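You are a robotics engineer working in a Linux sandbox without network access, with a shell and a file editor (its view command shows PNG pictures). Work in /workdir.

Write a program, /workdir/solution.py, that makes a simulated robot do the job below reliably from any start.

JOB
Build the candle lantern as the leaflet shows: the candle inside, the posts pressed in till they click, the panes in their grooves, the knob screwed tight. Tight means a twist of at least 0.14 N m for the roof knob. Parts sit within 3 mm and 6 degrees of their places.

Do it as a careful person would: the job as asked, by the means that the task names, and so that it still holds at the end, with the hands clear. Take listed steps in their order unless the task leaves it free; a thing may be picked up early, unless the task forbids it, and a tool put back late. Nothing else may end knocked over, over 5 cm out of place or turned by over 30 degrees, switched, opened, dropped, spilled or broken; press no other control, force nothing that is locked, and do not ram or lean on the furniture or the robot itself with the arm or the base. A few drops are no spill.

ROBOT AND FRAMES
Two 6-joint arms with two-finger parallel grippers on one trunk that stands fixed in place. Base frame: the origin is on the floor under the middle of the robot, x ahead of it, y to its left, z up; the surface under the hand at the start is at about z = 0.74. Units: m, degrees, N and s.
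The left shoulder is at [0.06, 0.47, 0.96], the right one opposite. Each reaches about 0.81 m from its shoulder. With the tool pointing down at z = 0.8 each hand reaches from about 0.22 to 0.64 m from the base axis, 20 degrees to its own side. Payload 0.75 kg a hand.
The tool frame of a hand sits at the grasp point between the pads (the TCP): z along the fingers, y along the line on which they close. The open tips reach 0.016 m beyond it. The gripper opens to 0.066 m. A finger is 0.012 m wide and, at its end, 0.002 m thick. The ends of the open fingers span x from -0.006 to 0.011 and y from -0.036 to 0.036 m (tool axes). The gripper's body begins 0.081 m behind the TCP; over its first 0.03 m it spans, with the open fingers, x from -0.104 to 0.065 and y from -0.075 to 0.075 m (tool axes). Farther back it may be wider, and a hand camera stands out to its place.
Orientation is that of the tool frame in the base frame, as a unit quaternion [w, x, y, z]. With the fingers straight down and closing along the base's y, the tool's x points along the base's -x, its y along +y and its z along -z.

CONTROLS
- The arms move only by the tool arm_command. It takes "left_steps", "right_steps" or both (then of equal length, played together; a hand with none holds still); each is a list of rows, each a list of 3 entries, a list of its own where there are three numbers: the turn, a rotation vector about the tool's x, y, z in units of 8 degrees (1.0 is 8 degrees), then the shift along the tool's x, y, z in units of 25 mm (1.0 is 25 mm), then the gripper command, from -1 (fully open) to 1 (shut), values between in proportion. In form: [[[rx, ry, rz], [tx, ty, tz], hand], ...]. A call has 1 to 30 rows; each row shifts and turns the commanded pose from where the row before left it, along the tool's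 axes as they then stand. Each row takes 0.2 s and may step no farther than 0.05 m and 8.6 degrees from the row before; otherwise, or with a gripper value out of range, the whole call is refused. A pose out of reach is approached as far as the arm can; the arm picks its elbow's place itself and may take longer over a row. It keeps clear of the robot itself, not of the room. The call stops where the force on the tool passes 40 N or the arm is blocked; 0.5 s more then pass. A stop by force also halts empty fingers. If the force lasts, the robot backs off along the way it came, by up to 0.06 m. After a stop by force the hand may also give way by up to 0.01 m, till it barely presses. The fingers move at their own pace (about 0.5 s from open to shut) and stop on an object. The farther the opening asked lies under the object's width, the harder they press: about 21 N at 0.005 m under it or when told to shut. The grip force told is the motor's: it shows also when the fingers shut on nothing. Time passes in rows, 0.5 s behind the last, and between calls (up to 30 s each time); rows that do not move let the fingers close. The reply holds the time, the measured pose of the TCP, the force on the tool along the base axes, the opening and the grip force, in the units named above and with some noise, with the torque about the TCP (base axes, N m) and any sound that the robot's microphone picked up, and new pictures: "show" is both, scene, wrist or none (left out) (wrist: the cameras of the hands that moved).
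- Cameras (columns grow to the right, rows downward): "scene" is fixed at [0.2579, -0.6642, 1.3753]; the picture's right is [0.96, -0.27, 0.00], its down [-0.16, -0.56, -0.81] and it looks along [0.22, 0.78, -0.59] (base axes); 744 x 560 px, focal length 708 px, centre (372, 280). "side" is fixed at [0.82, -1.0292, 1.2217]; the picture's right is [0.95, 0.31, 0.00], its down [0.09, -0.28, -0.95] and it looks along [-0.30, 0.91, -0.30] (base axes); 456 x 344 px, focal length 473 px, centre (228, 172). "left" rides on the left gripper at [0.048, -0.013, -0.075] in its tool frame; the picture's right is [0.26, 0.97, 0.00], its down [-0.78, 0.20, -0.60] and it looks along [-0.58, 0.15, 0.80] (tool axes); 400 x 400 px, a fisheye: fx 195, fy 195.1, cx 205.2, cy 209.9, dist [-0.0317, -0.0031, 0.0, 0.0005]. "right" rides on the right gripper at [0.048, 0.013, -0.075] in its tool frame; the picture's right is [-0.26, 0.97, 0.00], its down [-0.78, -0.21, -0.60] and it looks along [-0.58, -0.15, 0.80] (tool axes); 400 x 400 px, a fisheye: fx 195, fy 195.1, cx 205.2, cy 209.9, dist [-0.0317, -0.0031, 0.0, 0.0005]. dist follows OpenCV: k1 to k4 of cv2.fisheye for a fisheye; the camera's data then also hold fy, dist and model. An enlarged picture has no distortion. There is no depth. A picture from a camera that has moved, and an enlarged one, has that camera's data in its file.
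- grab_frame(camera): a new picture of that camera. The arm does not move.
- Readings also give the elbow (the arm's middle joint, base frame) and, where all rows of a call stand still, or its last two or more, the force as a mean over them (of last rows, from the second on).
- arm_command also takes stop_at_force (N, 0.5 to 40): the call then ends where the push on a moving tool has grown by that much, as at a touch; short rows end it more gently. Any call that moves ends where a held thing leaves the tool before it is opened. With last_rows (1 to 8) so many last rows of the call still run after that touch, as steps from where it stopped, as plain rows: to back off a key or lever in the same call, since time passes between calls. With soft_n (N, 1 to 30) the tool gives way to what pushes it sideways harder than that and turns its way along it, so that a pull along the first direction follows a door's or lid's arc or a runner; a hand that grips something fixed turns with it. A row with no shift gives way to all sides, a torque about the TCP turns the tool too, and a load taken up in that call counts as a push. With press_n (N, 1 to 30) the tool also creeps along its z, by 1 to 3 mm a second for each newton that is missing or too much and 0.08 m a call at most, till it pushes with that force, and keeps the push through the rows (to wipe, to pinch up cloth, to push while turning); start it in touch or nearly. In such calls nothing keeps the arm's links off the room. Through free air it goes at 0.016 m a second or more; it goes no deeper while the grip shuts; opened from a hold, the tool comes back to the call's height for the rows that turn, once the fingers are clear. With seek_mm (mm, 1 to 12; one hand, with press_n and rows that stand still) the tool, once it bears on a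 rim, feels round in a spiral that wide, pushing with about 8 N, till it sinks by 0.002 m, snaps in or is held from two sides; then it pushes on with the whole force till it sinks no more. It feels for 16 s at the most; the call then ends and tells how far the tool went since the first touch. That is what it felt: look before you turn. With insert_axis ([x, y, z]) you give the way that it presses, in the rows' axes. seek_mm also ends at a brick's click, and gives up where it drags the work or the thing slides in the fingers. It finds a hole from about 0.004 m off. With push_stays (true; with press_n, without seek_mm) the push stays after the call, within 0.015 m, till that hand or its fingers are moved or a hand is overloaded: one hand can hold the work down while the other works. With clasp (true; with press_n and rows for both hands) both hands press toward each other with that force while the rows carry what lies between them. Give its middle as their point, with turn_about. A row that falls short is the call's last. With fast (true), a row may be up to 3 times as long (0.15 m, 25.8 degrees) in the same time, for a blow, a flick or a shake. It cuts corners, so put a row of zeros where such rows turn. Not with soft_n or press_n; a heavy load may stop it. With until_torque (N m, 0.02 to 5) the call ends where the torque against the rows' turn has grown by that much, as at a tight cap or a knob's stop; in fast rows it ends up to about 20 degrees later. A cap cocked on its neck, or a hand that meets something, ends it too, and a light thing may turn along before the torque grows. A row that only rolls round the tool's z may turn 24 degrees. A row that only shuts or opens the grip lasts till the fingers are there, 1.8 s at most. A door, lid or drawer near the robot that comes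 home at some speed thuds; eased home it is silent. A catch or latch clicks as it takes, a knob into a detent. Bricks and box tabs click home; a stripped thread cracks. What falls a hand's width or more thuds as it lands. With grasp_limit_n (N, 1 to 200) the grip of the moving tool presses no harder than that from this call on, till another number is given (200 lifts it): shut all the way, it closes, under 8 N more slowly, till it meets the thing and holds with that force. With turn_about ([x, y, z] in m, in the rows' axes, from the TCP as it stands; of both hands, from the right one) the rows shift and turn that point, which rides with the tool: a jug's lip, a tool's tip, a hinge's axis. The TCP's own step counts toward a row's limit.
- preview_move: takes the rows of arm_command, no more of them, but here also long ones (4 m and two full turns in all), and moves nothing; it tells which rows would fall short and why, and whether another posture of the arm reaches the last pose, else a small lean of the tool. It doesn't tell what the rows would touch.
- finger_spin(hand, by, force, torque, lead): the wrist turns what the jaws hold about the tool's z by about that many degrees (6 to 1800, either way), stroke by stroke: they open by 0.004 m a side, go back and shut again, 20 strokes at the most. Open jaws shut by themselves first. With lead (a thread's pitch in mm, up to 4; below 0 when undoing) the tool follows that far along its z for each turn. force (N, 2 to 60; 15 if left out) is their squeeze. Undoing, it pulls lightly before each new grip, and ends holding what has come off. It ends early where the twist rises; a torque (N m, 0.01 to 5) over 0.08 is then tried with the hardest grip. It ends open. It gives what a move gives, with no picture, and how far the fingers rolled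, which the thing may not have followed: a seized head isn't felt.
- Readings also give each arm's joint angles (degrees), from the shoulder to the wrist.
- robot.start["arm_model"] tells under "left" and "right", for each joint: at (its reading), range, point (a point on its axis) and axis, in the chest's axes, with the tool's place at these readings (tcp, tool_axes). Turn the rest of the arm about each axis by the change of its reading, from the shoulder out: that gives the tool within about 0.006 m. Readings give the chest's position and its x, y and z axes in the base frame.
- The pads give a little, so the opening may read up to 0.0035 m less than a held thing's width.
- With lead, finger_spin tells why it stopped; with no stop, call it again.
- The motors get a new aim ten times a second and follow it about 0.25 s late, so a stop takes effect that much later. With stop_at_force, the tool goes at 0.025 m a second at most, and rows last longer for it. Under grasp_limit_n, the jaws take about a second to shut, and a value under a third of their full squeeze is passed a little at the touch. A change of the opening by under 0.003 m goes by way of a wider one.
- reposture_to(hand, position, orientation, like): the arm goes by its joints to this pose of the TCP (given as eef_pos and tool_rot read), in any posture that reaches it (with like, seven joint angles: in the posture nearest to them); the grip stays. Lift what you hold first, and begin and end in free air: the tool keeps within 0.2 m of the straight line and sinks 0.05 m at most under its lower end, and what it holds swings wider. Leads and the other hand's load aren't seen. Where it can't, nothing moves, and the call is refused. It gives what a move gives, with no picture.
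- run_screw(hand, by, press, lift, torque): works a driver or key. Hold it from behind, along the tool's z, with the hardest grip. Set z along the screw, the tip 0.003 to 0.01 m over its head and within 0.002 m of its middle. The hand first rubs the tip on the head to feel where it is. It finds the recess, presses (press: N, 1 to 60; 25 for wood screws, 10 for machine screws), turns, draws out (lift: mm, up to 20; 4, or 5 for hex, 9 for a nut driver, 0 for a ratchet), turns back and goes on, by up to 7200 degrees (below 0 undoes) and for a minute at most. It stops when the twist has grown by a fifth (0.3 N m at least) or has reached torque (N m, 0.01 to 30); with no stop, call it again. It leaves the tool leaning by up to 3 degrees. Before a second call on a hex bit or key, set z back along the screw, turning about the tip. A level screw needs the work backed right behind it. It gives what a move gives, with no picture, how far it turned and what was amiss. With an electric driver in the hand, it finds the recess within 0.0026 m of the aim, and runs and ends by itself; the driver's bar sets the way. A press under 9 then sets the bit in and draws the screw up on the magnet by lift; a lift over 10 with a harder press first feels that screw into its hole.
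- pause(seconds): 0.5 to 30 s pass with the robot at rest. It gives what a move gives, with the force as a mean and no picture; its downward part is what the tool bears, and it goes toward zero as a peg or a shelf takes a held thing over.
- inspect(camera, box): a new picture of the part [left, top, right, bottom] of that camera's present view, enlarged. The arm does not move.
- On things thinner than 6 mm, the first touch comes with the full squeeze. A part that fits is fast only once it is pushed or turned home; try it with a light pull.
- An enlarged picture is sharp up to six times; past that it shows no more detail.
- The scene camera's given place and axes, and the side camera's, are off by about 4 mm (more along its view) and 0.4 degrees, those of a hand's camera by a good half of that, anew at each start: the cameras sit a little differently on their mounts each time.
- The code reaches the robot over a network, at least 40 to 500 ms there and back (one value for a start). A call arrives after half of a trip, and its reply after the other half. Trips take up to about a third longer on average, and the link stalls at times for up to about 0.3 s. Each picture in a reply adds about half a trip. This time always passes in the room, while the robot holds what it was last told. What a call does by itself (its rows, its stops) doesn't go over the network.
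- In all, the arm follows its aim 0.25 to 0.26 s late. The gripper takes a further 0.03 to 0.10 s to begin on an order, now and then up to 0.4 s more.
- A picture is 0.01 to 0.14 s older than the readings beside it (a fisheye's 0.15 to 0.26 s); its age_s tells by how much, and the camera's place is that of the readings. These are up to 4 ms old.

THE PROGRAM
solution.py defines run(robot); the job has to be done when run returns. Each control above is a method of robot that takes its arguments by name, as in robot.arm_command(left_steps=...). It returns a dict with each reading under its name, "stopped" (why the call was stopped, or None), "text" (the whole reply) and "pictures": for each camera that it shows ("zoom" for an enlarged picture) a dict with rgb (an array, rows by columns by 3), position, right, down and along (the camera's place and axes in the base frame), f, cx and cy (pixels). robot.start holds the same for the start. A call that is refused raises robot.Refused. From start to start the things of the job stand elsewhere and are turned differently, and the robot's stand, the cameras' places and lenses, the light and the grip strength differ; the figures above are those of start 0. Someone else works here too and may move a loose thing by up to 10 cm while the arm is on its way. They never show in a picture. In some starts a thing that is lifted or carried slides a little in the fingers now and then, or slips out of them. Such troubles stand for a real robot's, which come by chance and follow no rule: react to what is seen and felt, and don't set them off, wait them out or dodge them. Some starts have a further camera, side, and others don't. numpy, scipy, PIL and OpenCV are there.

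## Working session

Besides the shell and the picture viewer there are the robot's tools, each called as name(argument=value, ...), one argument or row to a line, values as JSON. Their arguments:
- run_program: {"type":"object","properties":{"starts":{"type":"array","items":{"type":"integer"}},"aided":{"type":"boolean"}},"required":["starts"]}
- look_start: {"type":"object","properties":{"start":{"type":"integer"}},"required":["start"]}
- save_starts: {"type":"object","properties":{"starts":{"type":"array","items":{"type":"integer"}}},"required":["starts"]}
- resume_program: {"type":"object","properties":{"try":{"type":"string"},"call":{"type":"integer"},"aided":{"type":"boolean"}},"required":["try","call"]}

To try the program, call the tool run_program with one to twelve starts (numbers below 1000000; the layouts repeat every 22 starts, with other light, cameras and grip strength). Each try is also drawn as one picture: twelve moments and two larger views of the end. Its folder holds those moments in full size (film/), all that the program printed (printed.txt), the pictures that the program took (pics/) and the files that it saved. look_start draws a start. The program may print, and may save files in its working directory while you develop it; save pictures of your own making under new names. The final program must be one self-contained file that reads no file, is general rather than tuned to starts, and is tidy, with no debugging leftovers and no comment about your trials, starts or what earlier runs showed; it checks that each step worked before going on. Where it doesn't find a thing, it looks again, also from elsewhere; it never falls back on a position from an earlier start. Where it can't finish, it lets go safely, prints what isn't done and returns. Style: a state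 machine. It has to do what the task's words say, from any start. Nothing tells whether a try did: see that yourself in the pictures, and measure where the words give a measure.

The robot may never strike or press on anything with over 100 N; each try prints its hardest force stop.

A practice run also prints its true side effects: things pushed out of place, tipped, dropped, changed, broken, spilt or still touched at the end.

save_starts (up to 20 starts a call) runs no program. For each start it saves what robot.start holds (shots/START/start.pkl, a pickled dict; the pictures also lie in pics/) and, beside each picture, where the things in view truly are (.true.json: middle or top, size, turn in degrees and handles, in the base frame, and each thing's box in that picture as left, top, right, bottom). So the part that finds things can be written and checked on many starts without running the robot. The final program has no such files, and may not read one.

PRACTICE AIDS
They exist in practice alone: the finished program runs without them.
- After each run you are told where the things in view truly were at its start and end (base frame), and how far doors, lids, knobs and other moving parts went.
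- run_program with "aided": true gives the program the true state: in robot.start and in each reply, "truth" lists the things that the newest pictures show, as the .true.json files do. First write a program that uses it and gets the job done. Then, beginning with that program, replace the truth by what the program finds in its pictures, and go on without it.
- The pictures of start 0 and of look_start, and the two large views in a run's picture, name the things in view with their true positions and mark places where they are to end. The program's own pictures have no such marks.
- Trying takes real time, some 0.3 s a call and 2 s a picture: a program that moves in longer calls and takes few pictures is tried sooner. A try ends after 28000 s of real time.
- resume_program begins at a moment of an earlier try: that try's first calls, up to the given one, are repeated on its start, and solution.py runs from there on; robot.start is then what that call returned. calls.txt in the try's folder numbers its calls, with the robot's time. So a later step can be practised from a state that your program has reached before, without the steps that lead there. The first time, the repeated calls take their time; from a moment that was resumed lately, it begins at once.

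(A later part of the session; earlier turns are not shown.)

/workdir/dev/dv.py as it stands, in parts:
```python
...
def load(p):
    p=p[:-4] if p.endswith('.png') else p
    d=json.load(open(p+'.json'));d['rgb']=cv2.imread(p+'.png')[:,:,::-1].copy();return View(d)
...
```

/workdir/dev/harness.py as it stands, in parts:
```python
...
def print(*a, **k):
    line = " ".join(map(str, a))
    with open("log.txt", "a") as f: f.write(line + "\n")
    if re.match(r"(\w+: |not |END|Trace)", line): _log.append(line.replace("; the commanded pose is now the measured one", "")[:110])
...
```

```bash
cd /workdir && cat src/90_machine.py
```

```text
# ---------------------------------------------------------------- the job

SEATED = np.r_[2 * MM, 2 * MM, 2 * MM, 3 * DEG, 3 * DEG, 3 * DEG]
ON_STUD = np.r_[0.5 * MM, 0.5 * MM, 5 * MM, 0.5 * DEG, 0.5 * DEG, 0.1 * DEG]
BESIDE = {"socket": ("base",), "candle": ("base", "socket"), "frame": ("post", "pane"), "roof": ("frame", "knob"),
          "knob": ("roof",)}
HAULS = {"socket": {"post rack": post_rack_hauls, "base": base_hauls}, "pane": {"pane rack": pane_rack_hauls}}
RACK_SINKS = {"post rack": TENON * MM, "pane rack": 0.018}
ROLL_RANGE = 160 * DEG
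TIGHT = 0.2


class Seat:
    """A place in the lantern, in the base's frame (mm), and the part that sits in it."""

    def __init__(self, kind, x, y, z, quarter=0):
        self.kind, self.local, self.part = kind, upright(x * MM, y * MM, z * MM, quarter * math.pi / 2), None


def lantern_seats():
    top = BASE_TOP + POST_TOP
    return [Seat("socket", 0, 0, BASE_TOP - RECESS_DEPTH), Seat("candle", 0, 0, BASE_TOP - RECESS_DEPTH + SOCKET_FLOOR),
            *(Seat("post", sx * POST_SPAN, sy * POST_SPAN, BASE_TOP) for sx, sy in CORNERS),
            *(Seat("pane", x * POST_SPAN, y * POST_SPAN, BASE_TOP, x) for x, y in ((0, 1), (1, 0), (0, -1), (-1, 0))),
            Seat("frame", 0, 0, top), Seat("roof", 0, 0, top + FRAME_TOP - SPIGOT),
            Seat("knob", 0, 0, top + FRAME_TOP - SPIGOT + CHIMNEY_TOP)]


class Job:
    """A carry under way. Its goal rides with the holder, if it has one; it fills the seat, if it has one."""

    def __init__(self, carry, holder=None, sink=0.0, seat=None):
        self.carry, self.arm, self.thing = carry, carry.arm, carry.thing
        self.holder, self.sink, self.seat = holder, sink, seat
        self.local = inv(holder.T) @ carry.goal if holder else carry.goal
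        self.origin = (self.thing.parent, self.thing.local)
        self.tries = self.setbacks = 0

    def turn_back(self):
        """Makes the place that the part came from its goal."""
        self.holder, self.local = self.origin
        self.sink = RACK_SINKS.get(self.holder.kind, self.sink) if self.holder else 0.0
        self.seat, self.tries = None, 0

    @property
    def goal(self):
        return self.holder.T @ self.local if self.holder else self.local

    @property
    def covers(self):
        """Whether the held part hides its seat from the hand's camera."""
        return self.seat is not None and self.seat.kind == "roof"

    @property
    def height(self):
        return self.thing.T[2, 3] - self.goal[2, 3]

    def tool(self, height):
        """The tool's pose that holds the part so high over its goal. From the third try on it feels round it."""
        aside = 0.0 if self.tries < 2 else 2.2 * MM if self.thing.kind in ("frame", "roof") else 1.2 * MM
        way = self.tries * 137 * DEG
        return shifted(self.goal, (aside * math.cos(way), aside * math.sin(way), height)) @ inv(self.thing.local)


class Builder(Worker):
    """The state machine. Each state is a method that returns the name of the next."""

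    def __init__(self, robot):
        super().__init__(robot)
        self.seats = lantern_seats()
        self.job = self.haul = None
        self.record = self.attempts = 0

    def work(self, state="survey"):
        while state:
            dev_state(self, state)  #D
            try:
                state = getattr(self, state)()
            except Trouble as trouble:
                print(f"{state}: {trouble}")
                self.troubles += 1
                state = ("report" if state == "clear" else "clear" if state == "give_up"
                         else "recover" if self.troubles < 7 else "give_up")

    @property
    def base(self):
        return self.world.one("base")

    def open_seats(self):
        """The empty seats of the step that is due, the farthest from the left shoulder first."""
        empty = [seat for seat in self.seats if seat.part is None]
        return sorted((seat for seat in empty if seat.kind == empty[0].kind),
                      key=lambda seat: -apart(self.base.T @ seat.local, self.arms[0].shoulder))

    def spare_parts(self, kind):
        """The parts of a kind that are not yet built in, the nearest to the left shoulder first."""
        used = [seat.part for seat in self.seats]
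        return sorted((thing for thing in self.world.all(kind) if thing not in used),
                      key=lambda thing: apart(thing.T, self.arms[0].shoulder))

    # -- looking

    def survey(self):
        """Finds the things, and from them the flaws of the arms and cameras."""
        world, overview = self.world, self.overview()
        self.review([overview], [overview])
        views = [view for arm in reversed(self.arms) for view in self.survey_views(arm)]
        for view in views:
            aim_view(view, world)
        views.insert(0, overview)
        calibrate(views, world)
        for thing in world.all("socket") + world.all("knob"):
            thing.lose((None, thing.T))
        self.review(views[::3], views)
        calibrate(views, world, reaches=(3, 2))
        for arm in self.arms: print(arm.name, (arm.flaws / np.r_[[DEG] * 6, [MM] * 3, [DEG] * 3, [MM] * 3, [DEG] * 3]).round(1))  #D
        world.edge = near_edge(views, world)
        for thing in world.roots():
            thing.home = thing.T
        return "recover" if world.lost() else "decide"

    def recover(self):
        """Draws the hands back, looks where everything is now, and goes on from there."""
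        job = self.job
        for arm in self.arms:
            self.back_off(arm)
        if self.world.edge is None:
            return "survey"
        if job and not job.arm.held and not (job.seat and job.seat.part):
            job.thing.lose(job.origin, (job.holder, job.local))
        goal = job and job.goal
        self.audit()
        if not (job and job.arm.held):
            return "decide"
        job.setbacks += 1
        if job.tries >= 8 or job.setbacks == 3 or apart(goal, job.goal) > 0.02:
            job.turn_back()
        return "carry"

    def audit(self):
        """Looks round the table and at the roof or the part just set in, and empties its seat if it is not in it."""
        views = self.look_round()
        self.review(views[::2], views)
        for seat in self.seats:
            part = seat.part
            if part and not self.base.lost and seat.kind != "post" and (seat.kind == "roof" or self.job and self.job.seat is seat):
                fit = seek(views, self.world, part, part.T)
                if fit.count > 40 and not sits(fit, part.T):
                    print(f"audit: the {part.kind} is out of its seat")
                    seat.part = None
                    part.lose((part.parent, part.local))
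                    find(views[::2], views, self.world, part)
        if self.base.lost or self.world.lost() and self.troubles < 3:
            raise Trouble("not found: " + ", ".join(thing.kind for thing in self.world.lost()))

    # -- choosing

    def decide(self):
        self.job, seats = None, self.open_seats()
        filled = sum(seat.part is not None for seat in self.seats)
        if filled > self.record:
            self.record, self.attempts, self.troubles = filled, 0, 0
        self.attempts += 1
        if self.attempts > 20:
            return "give_up"
        if not seats:
            return "inspect"
        self.haul = self.due_haul(seats[0].kind)
        if self.haul and not self.haul.blockers:
            return "drag"
        carry = self.haul and plan_aside(self.world, self.arms, self.haul.blockers[0], self.haul)
        self.job = Job(carry) if carry else self.due_job(seats)
        if self.job is None:
            raise Trouble(f"no way found to go on with the {seats[0].kind}")
        return "sight" if self.job.covers and self.job.thing.parent is None else "fetch"

    def due_haul(self, step):
        for kind, planner in HAULS.get(step, {}).items():
            haul = self.world.one(kind).hauled < 4 and plan_haul(self.world, self.arms, planner(self.world))
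            if haul:
                return haul
        return None

    def due_job(self, seats):
        """A carry into one of the seats, or else to a spot on the table from where that will be possible."""
        kind, base = seats[0].kind, self.base
        grip, arms, pitches = GRIPS[kind], self.arms, None
        if kind == "knob":
            point = apply(base.T @ seats[0].local, (0, 0, grip.height + grip.depth + grip.sink + 0.021))
            arms = [arm for arm in arms if arm.slack(pose(point, pointing(arm.heading_to(point)))) > 0]
            pitches = [0.0]
        beside = [thing for thing in self.world.members(base) if thing.kind in BESIDE.get(kind, ())]
        parts, best = self.spare_parts(kind), None
        for seat in seats:
            for part in parts:
                carry = plan_carry(self.world, arms, part, [base.T @ seat.local], grip.sink, pitches, beside)
                if carry and (best is None or carry.merit > best.carry.merit):
                    best = Job(carry, base, grip.sink, seat)
                if best and best.carry.merit > 0.25:
                    return best
        loose = parts and kind in ASIDE_COSTS and parts[0].parent is None
        if loose and arms and (best is None or kind == "knob" and self.attempts < 4):
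            taker = min(arms, key=lambda arm: apart(parts[0].T, arm.shoulder))
            carry = plan_handover(self.world, self.arms, parts[0], taker)
            return Job(carry) if carry else best
        return best

    # -- moving the base and the racks

    def drag(self):
        thing, carry, way = self.haul.thing, self.haul.carry, self.haul.way
        arm = carry.arm
        print("  drag", thing.kind, (way[-1] - way[0]) / (MM, MM, DEG), "merit", round(carry.merit, 2), arm.name, show(carry.grasp))  #D
        thing.hauled += 1
        self.pinch(carry)
        link = inv(thing.T) @ arm.tool
        length = np.linalg.norm(np.diff(way, axis=0) * (1, 1, 0.12), axis=1).sum()
        shares = np.linspace(0, 1, 2 + int(length / 0.011))[1:]
        places = np.array([np.interp(shares, np.linspace(0, 1, len(way)), column) for column in way.T]).T
        if thing.kind == "base":
            places = np.vstack([places, way[-1] + 0.005 * unit((way[-1] - way[-2]) * (1, 1, 0))])
        try:
            lag = arm.haul([on_table(place) @ link for place in places], carry.grip.push)
        finally:
            thing.put(on_table(place_of(arm.tool @ inv(link))))
        self.withdraw(carry)
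        self.track([arm.look()], thing)
        print("  dragged, off", (place_of(thing.T) - way[-1]) / (MM, MM, DEG))  #D
        if lag > 0.015:
            raise Trouble(f"the {thing.kind} did not follow")
        return "decide"

    # -- carrying a part

    def sight(self):
        """The part will hide its seat from the hand's camera, so the empty hand first looks from the same place."""
        job, arm = self.job, self.job.arm
        self.travel(arm, lifted(job.goal @ job.carry.grasp, job.sink + 0.01))
        self.track([arm.look()], job.holder)
        return "fetch"

    def fetch(self):
        job = self.job
        print("  plan", job.thing.kind, "seat" if job.seat else "table", round(job.carry.merit, 2), job.arm.name, show(job.thing.T @ job.carry.grasp), "->", show(job.goal @ job.carry.grasp))  #D
        if job.thing.kind == "knob" and job.thing.parent:
            self.pinch(job.carry)
            return "screw"
        self.take(job.carry)
        self.rise(job.arm, 0.03, 0.005)
        self.check_hold(job.arm, [job.arm.look()])
        if job.seat and job.thing.kind == "knob":
            job.local = spun(job.local, job.arm.joints(job.tool(0))[5] + ROLL_RANGE - 10 * DEG)
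        return "carry"

    def carry(self):
        job = self.job
        self.travel(job.arm, within_reach(job.arm, job.tool(job.sink + 0.033)))
        return "align"

    def look_at_job(self):
        """Measures the held part and its holder in the same pictures. Gives how far that shifted the tool's goal."""
        job, arm, thing = self.job, self.job.arm, self.job.thing
        before, views = job.tool(0), [arm.look()]
        if thing.kind in ("post", "pane"):
            views.append(arm.zoom(views[0], apply(thing.T, thing.shape.corners[thing.shape.corners[:, 2] < 0.02])))
        self.check_grip(arm)
        if job.holder and not job.covers:
            self.track(views, job.holder)
        fit = self.check_hold(arm, views)
        if fit.support < 0.6 and fit.match < 0.45:
            raise Trouble(f"the {thing.kind} cannot be made out in the fingers")
        return apart(before @ thing.local, job.tool(0) @ thing.local)

    def align(self):
        job = self.job
        tip = (0, 0, -TENON * MM if job.thing.kind == "post" else 0)
        self.look_at_job()
        job.arm.settle(job.tool(job.sink + 0.008), 1.5 * MM, 2 * MM, apply(job.thing.local, tip), tries=3)
        for _ in range(3 if job.holder else 0):
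            shift = self.look_at_job()
            miss = job.arm.settle(job.tool(job.sink + 0.006), 0.5 * MM, 2 * MM, apply(job.thing.local, tip))
            print("  aligned", round(shift * 1000, 2), (miss * 1000).round(2), "off", fmt(gap(job.goal, job.thing.T)))  #D
            if norm(miss) > 4 * MM:
                raise Trouble(f"the {job.thing.kind} does not come to rest over its place")
            if shift < 1.2 * MM:
                break
        return "insert"

    def lower(self, height, pace=0.003, push=None):
        """Lowers the held part to that height over its goal. Gives by how much it stayed above that."""
        job = self.job
        job.arm.glide(job.tool(height), pace, free=False, push=None if push is None else -UP * push)
        print("  lower %.1f push %s:" % (height * 1000, push), fmt(gap(job.goal, job.thing.T)), job.arm.force, round(job.arm.opening * 1000, 1))  #D
        return job.height - height

    def insert(self):
        job = self.job
        if job.holder is None:
            self.lower(0.0, push=4)
            return "release"
        ways = {"post": self.press_post, "pane": self.slide_pane, "knob": self.start_knob}
        if ways.get(job.seat and job.seat.kind, self.set_in)():
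            return "screw" if job.seat and job.seat.kind == "knob" else "release"
        job.arm.glide(job.tool(job.sink + 0.012), 0.005, free=False)
        job.tries += 1
        print("retry:", job.thing.kind, job.tries)  #D
        if job.tries >= 8:
            raise Trouble(f"the {job.thing.kind} does not go in")
        return "align"

    def set_in(self):
        self.lower(0.0)
        return self.lower(0.0, push=min(8, self.job.carry.grip.push)) < min(3.5 * MM, 0.6 * self.job.sink)

    def press_post(self):
        arm, snaps = self.job.arm, self.job.arm.snaps
        if self.lower(0.003) > 0.006 and self.lower(0.003, push=6) > 0.006:
            return False
        for push in (self.job.carry.grip.push, 20, 26):
            self.lower(0.0, push=push)
            if arm.snaps > snaps:
                return True
        return False

    def slide_pane(self):
        job = self.job
        if self.lower(job.sink - 0.011) > 0.005 and self.lower(job.sink - 0.011, push=3) > 0.005:
            return False
        self.look_at_job()
        off = gap(job.goal, job.thing.T)
        print("  entered", fmt(off))  #D
        if abs(off[1]) + 0.04 * abs(off[5]) > 0.005 or job.height > job.sink - 0.004:
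            return False
        if self.lower(job.sink / 2, 0.006) > 0.008 or self.lower(0.002, 0.006) > 0.008:
            return False
        self.lower(0.0)
        return self.lower(0.0, push=job.carry.grip.push) < 0.008

    def start_knob(self):
        return self.lower(0.006, push=self.job.carry.grip.push) < 3.5 * MM

    def release(self):
        job, thing = self.job, self.job.thing
        self.check_grip(job.arm)
        thing.put(job.goal, job.holder)
        job.arm.held = None
        if job.seat:
            job.seat.part = thing
        self.withdraw(job.carry)
        view = job.arm.look()
        if job.holder is None:
            self.track([view], thing)
            return "decide"
        if not job.covers:
            self.track([view], job.holder, without=thing)
        fit = refine([view], alone(thing), thing.T, SEATED, self.world.solids([thing]))
        print("  seated", round(fit.support, 2), fit.count, fmt(gap(thing.T, fit.T)), "match", round(fit.match, 2))  #D
        if not sits(fit, thing.T):
            raise Trouble(f"the {thing.kind} does not sit right")
        return "decide"

    # -- the knob

    def rest_knob(self, height):
        """From here on the knob rides on the roof's stud, that high over its seat."""
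        job, knob = self.job, self.job.thing
        knob.put(lifted(job.goal, height), self.world.one("roof"))
        job.arm.held, job.origin = None, (knob.parent, knob.local)

    def bear_on_knob(self):
        """Grips the knob hard and presses it down, so that the roof stays in the frame while it is turned."""
        arm = self.job.arm
        arm.grip(0.0, grasp_limit_n=200)
        if not self.job.carry.grip.holds(arm.opening):
            raise Trouble("the fingers missed the knob")
        arm.glide(lifted(arm.tool, -1.5 * MM), free=False, push=-4 * UP)

    def regrip_knob(self):
        """Opens the fingers, turns the wrist back, looks how far down the knob is and centres the hand on it."""
        job, arm, knob = self.job, self.job.arm, self.job.thing
        arm.relax()
        arm.grip(job.carry.grip.opening)
        arm.roll(-ROLL_RANGE - arm.q[5], 23 * DEG, rests=1)
        view = arm.look()
        self.track([view], job.holder, without=knob)
        fit = refine([view], alone(knob), lifted(job.goal, job.height), ON_STUD, self.world.solids([knob]))
        print("  knob", round(fit.support, 2), round(fit.match, 2), fit.count, fmt(gap(job.goal, fit.T)))  #D
        if fit.support < 0.5:
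            raise Trouble("the knob is not on its stud")
        self.rest_knob(fit.T[2, 3] - job.goal[2, 3])
        goal = knob.T @ job.carry.grip.tool(0.0, np.eye(4))
        miss = arm.settle(spun(goal, arm.q[5] - arm.joints(goal)[5]), 0.8 * MM, 1.5 * MM, tries=3)
        print("  centred", (miss * 1000).round(1))  #D

    def screw(self):
        job, arm = self.job, self.job.arm
        self.rest_knob(job.height)
        for _ in range(14):
            self.bear_on_knob()
            pace = 7 if job.height < 2.6 * MM else 20
            snug = arm.roll(ROLL_RANGE - arm.q[5], pace * DEG, until_torque=0.1)
            print("  stroke", snug, "q5 %.0f" % (arm.q[5] / DEG), round(arm.twist, 2), arm.force, round(arm.opening * 1000, 1))  #D
            self.regrip_knob()
            if snug and job.height < 2.5 * MM:
                return "tighten"
        raise Trouble("the knob does not run down")

    def tighten(self):
        """Turns on in small steps till the twist, less that of the idle wrist, shows the knob to be tight."""
        job, arm = self.job, self.job.arm

        def twists(count):
            for _ in range(count):
                arm.roll(1.5 * DEG, 2 * DEG, rests=3)
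                yield arm.twist

        idle = np.mean(list(twists(5))[1:])
        self.bear_on_knob()
        felt = [0.0]
        for twist in twists(60):
            felt.append(twist - idle)
            if np.mean(felt[-2:]) > TIGHT or (len(felt) > 8 and min(felt[-7:]) > 0.16):
                job.seat.part = job.thing
                break
        print("  tighten idle", round(idle, 3), np.round(felt, 2).tolist())  #D
        self.withdraw(job.carry)
        if job.seat.part is None:
            raise Trouble("the knob does not come tight")
        return "decide"

    # -- the end

    def inspect(self):
        self.audit()
        return "decide" if self.open_seats() else "clear"

    def give_up(self):
        """Takes a part that a hand still holds back to where it came from."""
        job = self.job
        if job and job.arm.held:
            job.turn_back()
            self.travel(job.arm, within_reach(job.arm, job.tool(job.sink + 0.02)))
            job.arm.settle(job.tool(job.sink + 0.006), 0.5 * MM, 2 * MM)
            self.lower(0.0, push=4)
            job.thing.put(job.goal, job.holder)
            self.withdraw(job.carry)
        return "clear"

    def clear(self):
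        for arm in self.arms:
            if arm.asked < arm.opening:
                arm.grip(arm.opening + 0.012)
            self.back_off(arm)
            self.park(arm)
        return "report"

    def report(self):
        missing = [seat.kind for seat in self.seats if seat.part is None]
        print("not done: " + ", ".join(missing) if missing else "The lantern is built.")
        return None


def run(robot):
    Builder(robot).work()
```

```bash
cd /workdir && cat dev/harness.py dev/dv.py dev/h2.py dev/ed.py; ls runs/034_start63 | head -50; ls runs/034_start63/pics | wc -l
```

```text
# ================================================================ DEV
import pickle, time, os, traceback
np.set_printoptions(precision=4, suppress=True, linewidth=200)
class Counting:
    def __init__(s, r): s._r = r; s.start = r.start; s.n = 0; s.last = r.start; s.truth = {}; s.note(r.start)
    def note(s, out):
        if out.get("truth"): s.truth = out["truth"]
    def __getattr__(s, k):
        if k.startswith("_"): raise AttributeError(k)
        f = getattr(s._r, k)
        if k == "Refused": return f
        def g(**a):
            out = f(**a); s.n += 1; s.note(out)
            if "t" in out: s.last = out
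            txt = out.get("text", "")
            extra = [l for l in txt.split("\n") if l and not l.startswith(("t:", "left_", "right_", "left joints", "right joints", "stops so far", "chest", "truth", "It is shown", "Shown", "Picture")) and k not in ("grab_frame", "inspect")]
            if extra: print("   #%d %s: %s" % (s.n, k, " | ".join(extra)[:400]))
            return out
        return g
NAMES = {'lantern base':'base','candle socket':'socket','red pillar candle':'candle','amber glass pane':'pane','top frame':'frame','lantern roof':'roof','lantern post':'post','roof knob':'knob','post rack':'post rack','pane rack':'pane rack'}
def things_of(t): return t["things"] if isinstance(t, dict) else t
def say_truth(rob, kind):
    rob.grab_frame(camera="scene")
    for t in things_of(rob.truth):
        if NAMES.get(t["name"]) in kind: print("   TRUE", t["name"], t["centre"], t["yaw"], "tilt", t["tilt"], t["foot_top_z"])
def show(T): return f"[{T[0,3]*1000:.1f} {T[1,3]*1000:.1f} {T[2,3]*1000:.1f}] yaw {yaw_of(T)/DEG:.1f} lean {np.round(T[:2,2]/DEG,1)}"
def fmt(g): return f"{np.round(g[:3]*1000,2)} {np.round(g[3:]/DEG,2)}"
_pic = [0]
def overlay(view, items, tag, others=()):
    sc = 2 if view.width <= 400 else 1.2
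    im = cv2.resize(view.rgb[:, :, ::-1], None, fx=sc, fy=sc, interpolation=cv2.INTER_CUBIC)
    for k, (g, T) in enumerate(items):
        for p in Outline(view, g, T, others).pixels:
            cv2.circle(im, tuple(np.rint(((p+.5)*sc-.5)*16).astype(int)), 14, [(255,255,0),(0,255,0),(255,0,255)][k%3], -1, cv2.LINE_AA, 4)
    _pic[0] += 1; cv2.putText(im, f"{_pic[0]} {tag}", (5, 22), 0, .7, (255, 255, 255), 2); cv2.imwrite(f"v{_pic[0]:03d}.jpg", im)
def snap(w, point, tag, r=0.05):
    v = w.scene.look(); z = w.scene.zoom(v, np.array(point) + np.array([[r,r,r],[-r,-r,-r],[r,-r,0],[-r,r,0]]))
    overlay(z, [], tag)
def dump(w, tag):
    objs = [w] + w.arms + [w.scene]; rob = w.robot
    for o in objs: o.robot = None
    class P(pickle.Pickler):
        def persistent_id(s, o):
            if isinstance(o, Shape): return ("shape", next(k for k, v in SHAPES.items() if v is o))
            if isinstance(o, type) and globals().get(o.__name__) is o and o.__module__ == Shape.__module__: return ("class", o.__name__)
    with open(f"state_{rob.n}.pkl", "wb") as f: P(f).dump(w)
    for o in objs: o.robot = rob
    print(f"== state {rob.n} {tag} t={rob.last.get('t')} cpu={time.process_time():.0f}")
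def undump(data, rob):
    import io
    class U(pickle.Unpickler):
        def persistent_load(s, pid): return SHAPES[pid[1]] if pid[0] == "shape" else globals()[pid[1]]
    w = U(io.BytesIO(data)).load()
    for o in [w] + w.arms + [w.scene]: o.robot = rob
    return w

def dev_others(w, view, thing):
    out = []
    for o in w.world.roots():
        if o is not thing.root:
            g, others = w.world.group(o); f = refine([view], g, o.T, ON_TABLE, others)
            if f.count: out.append(f"{o.kind} {f.support:.2f}/{f.match:.2f}/{f.count}/{apart(f.T, o.T)*1000:.0f}")
    print("  others", ", ".join(out))
def truth_list(rob): return [(NAMES[t["name"]], t) for t in things_of(rob.truth) if t["name"] in NAMES] if rob.truth else []
def dev_state(w, state):
    rob = w.robot
    if state in ("decide", "recover"): dump(w, state)
    else: print(f"-- {state} #{rob.n} t={rob.last.get('t')}")
    if state in ("decide", "recover", "report") and rob.truth and w.world.things:
        rob.grab_frame(camera="scene"); L = truth_list(rob); bad = []
        for t in w.world.things:
            c = [u for n, u in L if n == t.kind]
            if not c: continue
            mid = apply(t.T, t.shape.middle); u = min(c, key=lambda u: norm(np.array(u["centre"]) - mid))
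            dz = u["foot_top_z"][0] + (0.012 if t.kind == "post" else 0) - t.T[2, 3]; d = norm(np.array(u["centre"][:2]) - mid[:2])
            if d > 0.013 or abs(dz) > 0.0014 or u["tilt"] > 3: bad.append(f"{t.kind} d={d*1000:.0f} dz={dz*1000:.0f} tilt={u['tilt']} at {u['centre']}")
        if bad: print("  !!TRUTH", "; ".join(bad))
def dev_snap(w, view): overlay(view, [], "recover #%d" % w.robot.n)
import builtins, sys
_log = []
def print(*a, **k):
    line = " ".join(map(str, a))
    with open("log.txt", "a") as f: f.write(line + "\n")
    if re.match(r"(\w+: |not |END|Trace)", line): _log.append(line.replace("; the commanded pose is now the measured one", "")[:110])
import re
def run(robot):
    rob = Counting(robot)
    try:
        if STATE: rob.n = CALL; w = undump(STATE, rob); w.work(RESUME(w))
        else: w = Builder(rob); w.work()
    except Exception: print(traceback.format_exc()); _log.append(traceback.format_exc()[-300:])
    else: print("END filled", sum(s.part is not None for s in w.seats), "calls", rob.n, "t", rob.last.get("t"), "cpu %.0f" % time.process_time())
    builtins.print("\n".join(_log[-5:]))
def RESUME(w): return "decide"
import glob,json,pickle,os,sys
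for _f in sorted(glob.glob('/workdir/src/[1-8]*.py')): exec(compile(open(_f).read(),_f,'exec'))
np.set_printoptions(precision=4,suppress=True,linewidth=200)
sys.path.insert(0,'/workdir')
from montage import montage
def load(p):
    p=p[:-4] if p.endswith('.png') else p
    d=json.load(open(p+'.json'));d['rgb']=cv2.imread(p+'.png')[:,:,::-1].copy();return View(d)
NAMES={'lantern base':'base','candle socket':'socket','red pillar candle':'candle','amber glass pane':'pane','top frame':'frame','lantern roof':'roof','lantern post':'post','roof knob':'knob','post rack':'post rack','pane rack':'pane rack'}
def truth_of(things):
    out={}
    for t in things:
        if t['name'] in NAMES:
            n=NAMES[t['name']];z=t['foot_top_z'][0]+(TENON*MM if n=='post' else 0)
            out.setdefault(n,[]).append(upright(t['centre'][0],t['centre'][1],z,t['yaw']*DEG))
    return out
def truth(s):
    L=[]
    for f in glob.glob(f'/workdir/shots/{s}/pics/*.true.json'):
        for t in json.load(open(f))['things']:
            if not any(t['name']==u['name'] and t['centre']==u['centre'] for u in L): L.append(t)
    return truth_of(L)
def G(n): return [(SHAPES[n],np.eye(4))]
def draw(view,items,scale=2,others=(),crop=False):
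    im=cv2.resize(view.rgb[:,:,::-1],None,fx=scale,fy=scale,interpolation=cv2.INTER_CUBIC);allp=[]
    for k,(g,T) in enumerate(items):
        o=Outline(view,g,T,list(others)+[(s,T2@l) for j,(g2,T2) in enumerate(items) if j!=k for s,l in g2])
        for p in o.pixels:
            q=(p+0.5)*scale-0.5;allp.append(q);cv2.circle(im,tuple(np.rint(q*16).astype(int)),16,[(255,255,0),(0,255,0),(255,0,255),(255,80,80)][k%4],-1,cv2.LINE_AA,4)
    if crop and allp:
        a=np.maximum(np.min(allp,0)-25,0).astype(int);b=(np.max(allp,0)+25).astype(int);im=im[a[1]:b[1],a[0]:b[0]]
    return im
def show(T): return f"[{T[0,3]*1000:.1f} {T[1,3]*1000:.1f} {T[2,3]*1000:.1f}] yaw {yaw_of(T)/DEG:.1f} lean {np.round(T[:2,2]/DEG,1)}"
def grid(view,g,T,r=0.02,st=0.001,blur=1.5,yaws=(0,)):
    a=np.arange(-r,r+1e-9,st);best=None
    for y in yaws:
        T0=T@pose(R=rot_z(y*DEG));P=np.array([shifted(T0,(x,yy,0)) for x in a for yy in a]);s=Outline(view,g,T0).scores(P,blur)
        if best is None or s.max()>best[0]: best=(s.max(),P[s.argmax()])
    return best[1]
class FakeRobot:
    def __init__(s,start): s.start=pickle.load(open(f'/workdir/shots/{start}/start.pkl','rb'))
def world_from(tr,noise=0,rng=np.random.default_rng(0)):
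    w=World();common=np.r_[rng.normal(0,3*noise,2),0]
    def nz(T): return nudged(shifted(T,common),np.r_[rng.normal(0,noise,2),0,0,0,rng.normal(0,noise*8)])
    for n in tr:
        if n not in('post','pane'): w.one(n).put(nz(pose((*tr[n][0][:2,3],TABLE),tr[n][0][:3,:3])));w.one(n).home=w.one(n).T
    w.edge=.255
    return w
def fmt(g): return f"{np.round(g[:3]*1000,2)} {np.round(g[3:]/DEG,2)}"
def state(run,n):
    class U(pickle.Unpickler):
        def persistent_load(s,pid): return SHAPES[pid[1]] if pid[0]=="shape" else globals()[pid[1]]
    return U(open(f'/workdir/runs/{run}/state_{n}.pkl','rb')).load()
def data(p):
    p=p[:-4] if p.endswith('.png') else p
    d=json.load(open(p+'.json'));d['rgb']=cv2.imread(p+'.png')[:,:,::-1].copy();return d
def machine():
    g=globals();src=''.join(l for l in open('/workdir/src/90_machine.py') if not l.rstrip().endswith('#D'));exec(compile(src,'90','exec'),g)
def pics(run,cam=None):
    """pictures in order of the calls that took them"""
    return [f for f in sorted(glob.glob(f'/workdir/runs/{run}/pics/*.png')) if cam is None or cam in os.path.basename(f)]
exec(open('/workdir/dev/dv.py').read()); machine()
import re
def calls_pics(R):
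    """call number -> picture"""
    calls=[l.split() for l in open(f'/workdir/runs/{R}/calls.txt')];ns=[int(c[0]) for c in calls if c[-1] in('grab_frame','inspect')]
    ps=[p for p in pics(R) if not os.path.basename(p).startswith('000')]
    assert len(ps)==len(ns),(len(ps),len(ns))
    return dict(zip(ns,ps))
if __name__=='__main__':
    R='033_start13';P=calls_pics(R);w=state(R,439) if os.path.exists(f'runs/{R}/state_439.pkl') else state(R,max(int(re.findall(r'\d+',f)[-1]) for f in glob.glob(f'runs/{R}/state_*') if int(re.findall(r'\d+',f)[-1])<448))
    arm=w.arms[1];arm.opening=.033;ims=[]
    for n in [k for k in P if 448<k<515]:print(n,P[n][-14:],end='; ')
    for n in (451,453,468,485,502,513):
        v=arm._placed(data(P[n]));g,o=w.world.group(w.base);ims.append(draw(v,[(g,w.base.T)],1.5))
    montage(ims,'tmp/a.png',3)
def sub(p,*pairs):
    p='/workdir/'+p;s=open(p).read()
    for a,b in zip(pairs[::2],pairs[1::2]):
        assert a in s,(p,a)
        s=s.replace(a,b)
    open(p,'w').write(s)
def cut(p,a,b,new):
    p='/workdir/'+p;s=open(p).read();i=s.index(a);j=s.index(b,i) if b else len(s);open(p,'w').write(s[:i]+new+s[j:])
calls.txt
film
film.png
log.txt
pics
printed.txt
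solution.py
state_109.pkl
state_126.pkl
state_148.pkl
state_186.pkl
state_207.pkl
state_230.pkl
state_259.pkl
state_286.pkl
state_322.pkl
state_347.pkl
state_446.pkl
state_458.pkl
state_46.pkl
state_473.pkl
state_487.pkl
state_501.pkl
state_519.pkl
state_66.pkl
state_87.pkl
v001.jpg
v002.jpg
v003.jpg
v004.jpg
v005.jpg
v006.jpg
v007.jpg
v008.jpg
v009.jpg
376
```

```bash
cd /workdir && head -90 runs/034_start63/log.txt | cut -c1-220
```

```text
-- survey #0 t=0.0
  search base 0.37/0.36 [511.2 196.9 740.0] yaw 22.5 lean [-0.  0.]
  find base [(0.37, None)]
  search frame 0.36/0.33 [533.3 213.2 740.0] yaw 23.3 lean [0. 0.]
  find frame [(0.36, None)]
  search roof 0.40/0.38 [546.2 251.4 740.0] yaw 22.9 lean [-0.  0.]
  find roof [(0.4, None)]
  search post rack 0.27/0.27 [250.8 -140.0 740.0] yaw 79.8 lean [-0.  0.]
  find post rack [(0.27, None)]
  search pane rack 0.53/0.38 [538.8 223.4 739.9] yaw 114.3 lean [ 0.1 -0. ]
  find pane rack [(0.53, None)]
  search candle 0.41/0.38 [325.9 -252.8 740.0] yaw -0.0 lean [0. 0.]
  find candle [(0.41, None)]
  search socket 0.66/0.43 [343.3 -202.3 740.0] yaw 0.1 lean [0. 0.]
  find socket [(0.66, None)]
  search knob 0.49/0.36 [306.0 -24.6 740.0] yaw -0.0 lean [-0. -0.]
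  find knob [(0.49, None)]
  review pane rack 0.45 3186 [0.14 0.27 0.01] [-0.01 -0.16  0.02]
  search base 0.48/0.29 [517.7 50.5 741.3] yaw 4.7 lean [-0. -0.]
  find base [(0.48, None)]
  search frame 0.47/0.32 [442.5 -127.5 741.4] yaw 4.3 lean [-0.1 -0. ]
  find frame [(0.47, None)]
  search roof 0.50/0.28 [583.3 -123.7 741.3] yaw 4.2 lean [-0.  0.]
  find roof [(0.5, None)]
  search post rack 0.38/0.24 [324.2 142.8 739.9] yaw 16.8 lean [ 0. -0.]
  find post rack [(0.38, None)]
  search candle 0.54/0.30 [566.7 -228.8 740.5] yaw 0.9 lean [-0.  0.]
  find candle [(0.54, None)]
  search socket 0.65/0.34 [331.9 -187.5 740.4] yaw -3.0 lean [ 0. -0.]
  seek socket 0.51 1282 [-0.44  0.22  0.69] [  2.12   1.29 -10.05]
  find socket [(0.65, None), (0.51, None)]
  search knob 0.51/0.33 [296.9 12.6 740.3] yaw -0.1 lean [0. 0.]
  seek knob 0.46 1442 [-0.47  0.93  0.34] [-2.99  0.63  4.85]
  find knob [(0.51, None), (0.46, None)]
left [ 0.7 -1.2  3.2  1.3  1.   6.6  0.4 -7.9 -2.8  0.4 -0.5  0.  -1.1  4.6 -2.8  0.9  0.3  0.3]
right [ 0.7 -0.1  0.  -1.1  2.3 -0.3  2.4  6.3  2.  -0.  -0.   0.   0.8 -3.6 -3.1 -0.   0.1  0.1]
  edge 0.24 0.63 0.32
== state 46 recover t=144.9 cpu=115
  !!TRUTH pane rack d=15 dz=0 tilt=0 at [0.538, 0.237, 0.752]; pane d=14 dz=0 tilt=2 at [0.592, 0.261, 0.796]; pane d=15 dz=0 tilt=2 at [0.558, 0.246, 0.796]; pane d=15 dz=0 tilt=2 at [0.521, 0.23, 0.796]; pane d=14 dz=0
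  review base 0.49 1813 [-0.41  1.32 -0.84] [ 0.06 -0.01  0.33]
  review frame 0.43 1696 [-0.13 -0.12  0.05] [-0.04  0.01  0.01]
  review roof 0.46 2114 [-0.03  0.04 -0.3 ] [ 0.02  0.01 -0.05]
  review pane rack 0.53 1442 [ 1.48  0.26 -0.46] [ 0.06 -0.13  0.  ]
  review candle 0.53 790 [ 0.35  0.61 -0.04] [ 0.01 -0.01 -0.01]
  review socket 0.74 289 [ 0.16  0.52 -0.13] [ 0.   -0.    0.52]
  review knob 0.48 344 [-0.16  0.11  0.04] [0.   0.   0.08]
  search post rack 0.32/0.27 [322.0 139.8 740.0] yaw 22.7 lean [ 0.  -0.1]
  find post rack [(0.32, None)]
recover: not found: post rack
== state 66 recover t=215.3 cpu=135
  !!TRUTH base d=14 dz=0 tilt=0 at [0.528, 0.041, 0.752]; pane d=16 dz=0 tilt=2 at [0.592, 0.261, 0.796]; pane d=16 dz=0 tilt=2 at [0.558, 0.246, 0.796]; pane d=16 dz=0 tilt=2 at [0.521, 0.23, 0.796]; pane d=15 dz=0 tilt
  review base 0.51 1810 [ 0.17 -0.39 -0.79] [ 0.1  -0.02 -0.05]
  review frame 0.4 1688 [ 0.13 -0.46 -0.34] [-0.07  0.01  0.03]
  review roof 0.46 2096 [ 0.36 -0.54 -0.52] [0.01 0.03 0.16]
  review pane rack 0.53 1435 [-0.28 -0.09 -0.47] [ 0.06 -0.13  0.08]
  review candle 0.53 736 [ 0.35 -0.76 -0.  ] [ 0.01 -0.   -2.04]
  review socket 0.73 276 [-0.08 -0.1  -0.09] [ 0.   -0.    0.09]
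  review knob 0.39 343 [-1.34  0.83 -0.06] [ 0. -0.  0.]
  search post rack 0.30/0.27 [318.8 146.5 740.1] yaw 5.7 lean [-0.  -0.1]
  find post rack [(0.3, None)]
recover: not found: post rack
== state 87 recover t=277.6 cpu=154
  !!TRUTH base d=14 dz=0 tilt=0 at [0.528, 0.041, 0.752]; knob d=14 dz=0 tilt=0 at [0.308, 0.004, 0.751]; pane d=16 dz=0 tilt=2 at [0.592, 0.261, 0.796]; pane d=16 dz=0 tilt=2 at [0.558, 0.246, 0.796]; pane d=16 dz=0 til
  review base 0.56 1731 [ 0.84 -0.37 -0.43] [ 0.01  0.06 -0.37]
  review frame 0.49 1720 [ 0.11  0.71 -0.2 ] [-0.    0.01  0.05]
  review roof 0.57 1635 [-0.18  0.58 -0.38] [-0.    0.03 -0.11]
  review pane rack 0.55 950 [-1.21 -1.23 -0.19] [-0.07 -0.03 -0.24]
  review candle 0.58 436 [ 0.13  0.67 -0.  ] [ 0.   -0.01 -0.  ]
  review socket 0.62 547 [ 0.1  -0.78  0.11] [ 0.01 -0.   -5.2 ]
  review knob 0.46 557 [ 2.05 -1.42 -0.16] [ 0. -0.  0.]
  search post rack 0.46/0.32 [325.8 129.1 740.6] yaw 17.6 lean [-0.  0.]
  find post rack [(0.46, None)]
== state 109 decide t=347.4 cpu=173
  !!TRUTH base d=13 dz=0 tilt=0 at [0.528, 0.041, 0.752]; pane d=14 dz=0 tilt=2 at [0.592, 0.261, 0.796]; pane d=15 dz=0 tilt=2 at [0.558, 0.246, 0.796]; pane d=14 dz=0 tilt=2 at [0.521, 0.23, 0.796]; pane d=14 dz=0 tilt
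-- drag #110 t=347.4
  drag post rack [ 0. 37.  0.] merit 1.0 left [0.0 0.0 58.0] yaw 0.0 lean [0. 0.]
  track post rack 0.78 0.61 711 [ 3.64  5.65 -0.06] [0.24 0.25 0.39]
  pinch post miss [ 0.1 -0.5  0. ] opening 17.0
    haul 0 [-1.8  2.5  0. ] dz -0.1 [0. 0. 0.] 0 [ 6.  -7.8  0.5] 17.0
    haul 1 [ 1.1  4.  -0. ] dz 0.2 [-0.5  0.7  0. ] 0.0 [ 5.2 -9.3 -1.1] 17.0
    haul 2 [1.7 3.2 0. ] dz -0.0 [-0.2  1.8  0. ] 0.0 [ 5.  -8.8 -0.4] 17.0
    haul 3 [ 1.4  3.3 -0. ] dz 0.1 [0.3 2.7 0. ] 0.0 [ 5.2 -8.6  1. ] 17.0
  track post rack 0.83 0.61 702 [-0.48 -3.91 -0.04] [ 0.14  0.18 -1.64]
  dragged, off [-0.3046 -7.788  -1.6385]
== state 126 decide t=401.8 cpu=180
  !!TRUTH base d=13 dz=0 tilt=0 at [0.528, 0.041, 0.752]; post rack d=16 dz=0 tilt=0 at [0.335, 0.145, 0.75]; pane rack d=14 dz=0 tilt=0 at [0.538, 0.237, 0.752]; post d=17 dz=0 tilt=0 at [0.356, 0.181, 0.809]; post d=17
-- fetch #127 t=401.8
  plan knob table 0.97 right [300.0 12.8 762.5] yaw 0.0 lean [0. 0.] -> [305.5 -106.5 762.5] yaw 90.0 lean [0. 0.]
  track knob 0.92 0.7 106 [-1.46  0.02 -0.02] [-0.   -0.   -0.03]
  pinch knob miss [-0.5 -0.9  0.5] opening 25.8
```

```bash
cd /workdir && ls runs/034_start63/pics | head -12; cat runs/034_start63/pics/000_scene.json; echo; cat runs/034_start63/printed.txt | tail -30 | cut -c1-250
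```

```text
000_left.json
000_left.png
000_right.json
000_right.png
000_scene.json
000_scene.png
000_side.json
000_side.png
005_scene.json
005_scene.png
006_zoom.json
006_zoom.png
{"position": [0.0592, -0.9719, 1.4854], "right": [0.9549, -0.2969, 0.0], "down": [-0.1468, -0.4721, -0.8693], "along": [0.2581, 0.8301, -0.4943], "f": 769.3, "cx": 372.0, "cy": 280.0, "age_s": 0.035}
recover: not found: base, post rack
align: the base is not where it was
align: the base is not where it was
not done: pane, pane, pane, pane, frame, roof, knob
END filled 6 calls 556 t 1184.4 cpu 290
```

View /workdir/runs/034_start63/v001.jpg

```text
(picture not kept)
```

```bash
cd /workdir && python3 - <<'E'
import glob,json,re
rows={}
for f in glob.glob('shots/*/pics/*scene.json')+glob.glob('runs/*/pics/000_scene.json'):
    d=json.load(open(f)); m=re.findall(r'(?:shots/|start)(\d+)',f)
    if m: rows[int(m[0])]=d
for s in sorted(rows):
    d=rows[s]; print(s,s%22,d['position'],d['along'],d['f'])
E
```

```text
0 0 [0.2579, -0.6642, 1.3753] [0.2211, 0.779, -0.5868] 708.4
1 1 [0.6452, -0.5032, 1.4925] [-0.1843, 0.6521, -0.7353] 617.2
2 2 [0.2609, -0.6529, 1.4456] [0.1508, 0.7487, -0.6456] 645.7
3 3 [0.8056, 0.3865, 1.6017] [-0.4091, -0.2982, -0.8624] 606.3
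4 4 [0.7802, -0.2893, 1.6003] [-0.3355, 0.4284, -0.839] 506.6
5 5 [0.8083, 0.3321, 1.6448] [-0.3853, -0.2511, -0.888] 606.4
6 6 [0.24, -0.6089, 1.45] [0.1661, 0.7391, -0.6528] 673.2
7 7 [0.6066, -0.7006, 1.4033] [-0.1837, 0.7802, -0.5979] 681.1
8 8 [0.8216, -0.4254, 1.4806] [-0.3655, 0.5817, -0.7267] 550.6
9 9 [0.6385, -0.4264, 1.5767] [-0.1456, 0.5259, -0.838] 636.7
10 10 [-0.1178, 0.4355, 1.4583] [0.6256, -0.4377, -0.6457] 769.3
11 11 [0.7469, -0.8345, 1.7129] [-0.2156, 0.717, -0.6629] 769.3
12 12 [0.819, -0.8527, 1.585] [-0.2923, 0.7482, -0.5957] 769.3
13 13 [0.6659, -0.3467, 1.6098] [-0.2168, 0.5014, -0.8376] 542.6
14 14 [0.7598, 0.4819, 1.6181] [-0.3558, -0.4042, -0.8427] 708.6
15 15 [0.7385, 0.4704, 1.6131] [-0.2357, -0.4358, -0.8687] 650.3
16 16 [0.7431, 0.4214, 1.6376] [-0.263, -0.3567, -0.8964] 667.3
17 17 [0.215, -0.6974, 1.3854] [0.2121, 0.7932, -0.5709] 685.7
18 18 [0.0454, 0.4426, 1.6073] [0.3963, -0.3661, -0.842] 609.0
19 19 [-0.0462, 0.454, 1.5304] [0.5178, -0.473, -0.7129] 769.3
22 0 [0.606, -0.6321, 1.4462] [-0.1738, 0.7361, -0.6542] 623.6
23 1 [-0.3004, -0.7439, 2.123] [0.4282, 0.5206, -0.7387] 769.3
24 2 [0.1485, -0.6075, 1.466] [0.2597, 0.7002, -0.665] 626.6
25 3 [0.6911, -0.3409, 1.5996] [-0.2412, 0.5129, -0.8238] 560.2
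27 5 [0.5551, -0.5693, 1.5506] [-0.0567, 0.662, -0.7474] 631.5
29 7 [0.562, -0.6163, 1.5226] [-0.1396, 0.682, -0.7179] 660.3
30 8 [0.6998, -0.5447, 1.4407] [-0.2537, 0.6817, -0.6862] 575.6
32 10 [0.0266, -0.5543, 1.9002] [0.2744, 0.5002, -0.8213] 769.3
33 11 [0.638, -0.5333, 1.4474] [-0.1691, 0.7078, -0.6858] 596.5
36 14 [0.7577, -0.6228, 1.3614] [-0.3256, 0.7363, -0.5932] 682.6
37 15 [0.7249, -0.4536, 1.5973] [-0.209, 0.5307, -0.8214] 553.4
38 16 [0.8011, -0.5491, 1.448] [-0.3729, 0.6524, -0.6598] 675.9
39 17 [0.7362, -0.5091, 1.4774] [-0.2933, 0.6511, -0.7] 573.6
40 18 [0.7827, 0.4071, 1.6003] [-0.337, -0.4128, -0.8462] 761.6
41 19 [0.2005, -0.6753, 1.3464] [0.2024, 0.813, -0.546] 688.3
44 0 [0.1618, -0.6063, 1.4336] [0.2498, 0.7304, -0.6357] 674.1
45 1 [0.7881, 0.4252, 1.5898] [-0.3994, -0.3687, -0.8394] 686.7
46 2 [0.6349, -0.6204, 1.4489] [-0.2035, 0.7192, -0.6643] 619.1
51 7 [0.1476, -0.6432, 1.4165] [0.266, 0.7526, -0.6024] 729.6
63 19 [0.0592, -0.9719, 1.4854] [0.2581, 0.8301, -0.4943] 769.3
```

```bash
cd /workdir && grep -n "pane" runs/034_start24/log.txt | tail -30 | cut -c1-250; tail -50 runs/034_start24/log.txt | cut -c1-250 | head -20
```

```text
302:  seek pane 0.08 950 [0.73 0.76 3.  ] [-0.62 -2.14  0.07]
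303:  seek pane 0.2 478 [-2.17  4.91  1.7 ] [3.18 1.66 0.44]
304:  find pane [(0.11, 'pane rack'), (0.26, 'base')]
305:recover: not found: pane
311:  review pane rack 0.61 839 [-0.14 -0.04 -0.01] [ 0.01 -0.01  0.05]
313:  seek pane 0.1 260 [2.59 1.27 2.02] [ 1.23 -4.94 -2.68]
314:  seek pane 0.14 389 [-1.48 -1.47 -4.41] [-1.54  1.12  0.57]
315:  find pane [(0.13, 'pane rack'), (0.23, 'base')]
316:recover: not found: pane
322:  review pane rack 0.59 1564 [ 0.14 -0.22 -0.06] [-0.01 -0.01 -0.02]
324:  seek pane 0.11 865 [1.31 0.31 9.38] [-4.48 -2.92 -0.62]
325:  seek pane 0.21 504 [-4.99 -1.05  0.75] [-0.48  3.06  1.08]
326:  find pane [(0.13, 'pane rack'), (0.3, 'base')]
328:decide: no way found to go on with the pane
334:  review pane rack 0.6 921 [-0.53  0.43  0.13] [ 0.   -0.01 -0.09]
336:  seek pane 0.12 499 [ 3.89  1.5  -1.16] [ 2.83 -7.25 -2.19]
337:  seek pane 0.17 299 [-1.49 -0.76 -5.12] [-0.68  1.44 -0.27]
338:  find pane [(0.13, 'pane rack'), (0.24, 'base')]
340:decide: no way found to go on with the pane
346:  review pane rack 0.61 1314 [ 0.35 -0.41  0.02] [-0.02 -0.01  0.11]
348:  seek pane 0.12 821 [2.72 0.26 8.99] [-5.04 -4.5  -3.62]
349:  seek pane 0.1 387 [-0.91  0.85 -3.67] [-0.22  2.2  -1.21]
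350:  find pane [(0.12, 'pane rack'), (0.31, 'base')]
352:decide: no way found to go on with the pane
358:  review pane rack 0.58 1182 [ 0.11  0.14 -0.1 ] [ 0.04 -0.03 -0.05]
360:  seek pane 0.11 568 [ 3.31 -0.51  2.47] [-0.7  -8.47  0.8 ]
361:  seek pane 0.19 447 [-8.76 -2.18 -5.84] [-1.1   3.88  0.57]
362:  find pane [(0.12, 'pane rack'), (0.24, 'base')]
364:decide: no way found to go on with the pane
368:not done: pane, frame, roof, knob
  review roof 0.66 1493 [-0.01 -0.35 -0.  ] [-0.03  0.01  0.05]
  review post rack 0.63 395 [ 0.14  0.33 -0.14] [0.02 0.02 0.09]
  review pane rack 0.59 1564 [ 0.14 -0.22 -0.06] [-0.01 -0.01 -0.02]
  review knob 0.52 562 [-0.12 -0.47 -0.09] [-0.   -0.   -0.01]
  seek pane 0.11 865 [1.31 0.31 9.38] [-4.48 -2.92 -0.62]
  seek pane 0.21 504 [-4.99 -1.05  0.75] [-0.48  3.06  1.08]
  find pane [(0.13, 'pane rack'), (0.3, 'base')]
== state 413 decide t=878.5 cpu=60
decide: no way found to go on with the pane
== state 414 recover t=878.5 cpu=60
  review base 0.53 3923 [ 0.02 -0.09  0.05] [-0.1  -0.01 -0.02]
  review frame 0.71 1319 [ 0.16  0.53 -0.4 ] [ 0.03 -0.04 -0.02]
  review roof 0.65 1474 [ 0.02  0.31 -0.16] [-0.02  0.    0.04]
  review post rack 0.64 324 [-0.11 -0.2  -0.17] [ 0.02  0.02 -0.  ]
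  review pane rack 0.6 921 [-0.53  0.43  0.13] [ 0.   -0.01 -0.09]
  review knob 0.58 833 [ 0.02  0.44 -0.15] [ 0. -0.  0.]
  seek pane 0.12 499 [ 3.89  1.5  -1.16] [ 2.83 -7.25 -2.19]
  seek pane 0.17 299 [-1.49 -0.76 -5.12] [-0.68  1.44 -0.27]
  find pane [(0.13, 'pane rack'), (0.24, 'base')]
== state 435 decide t=931.5 cpu=62
```

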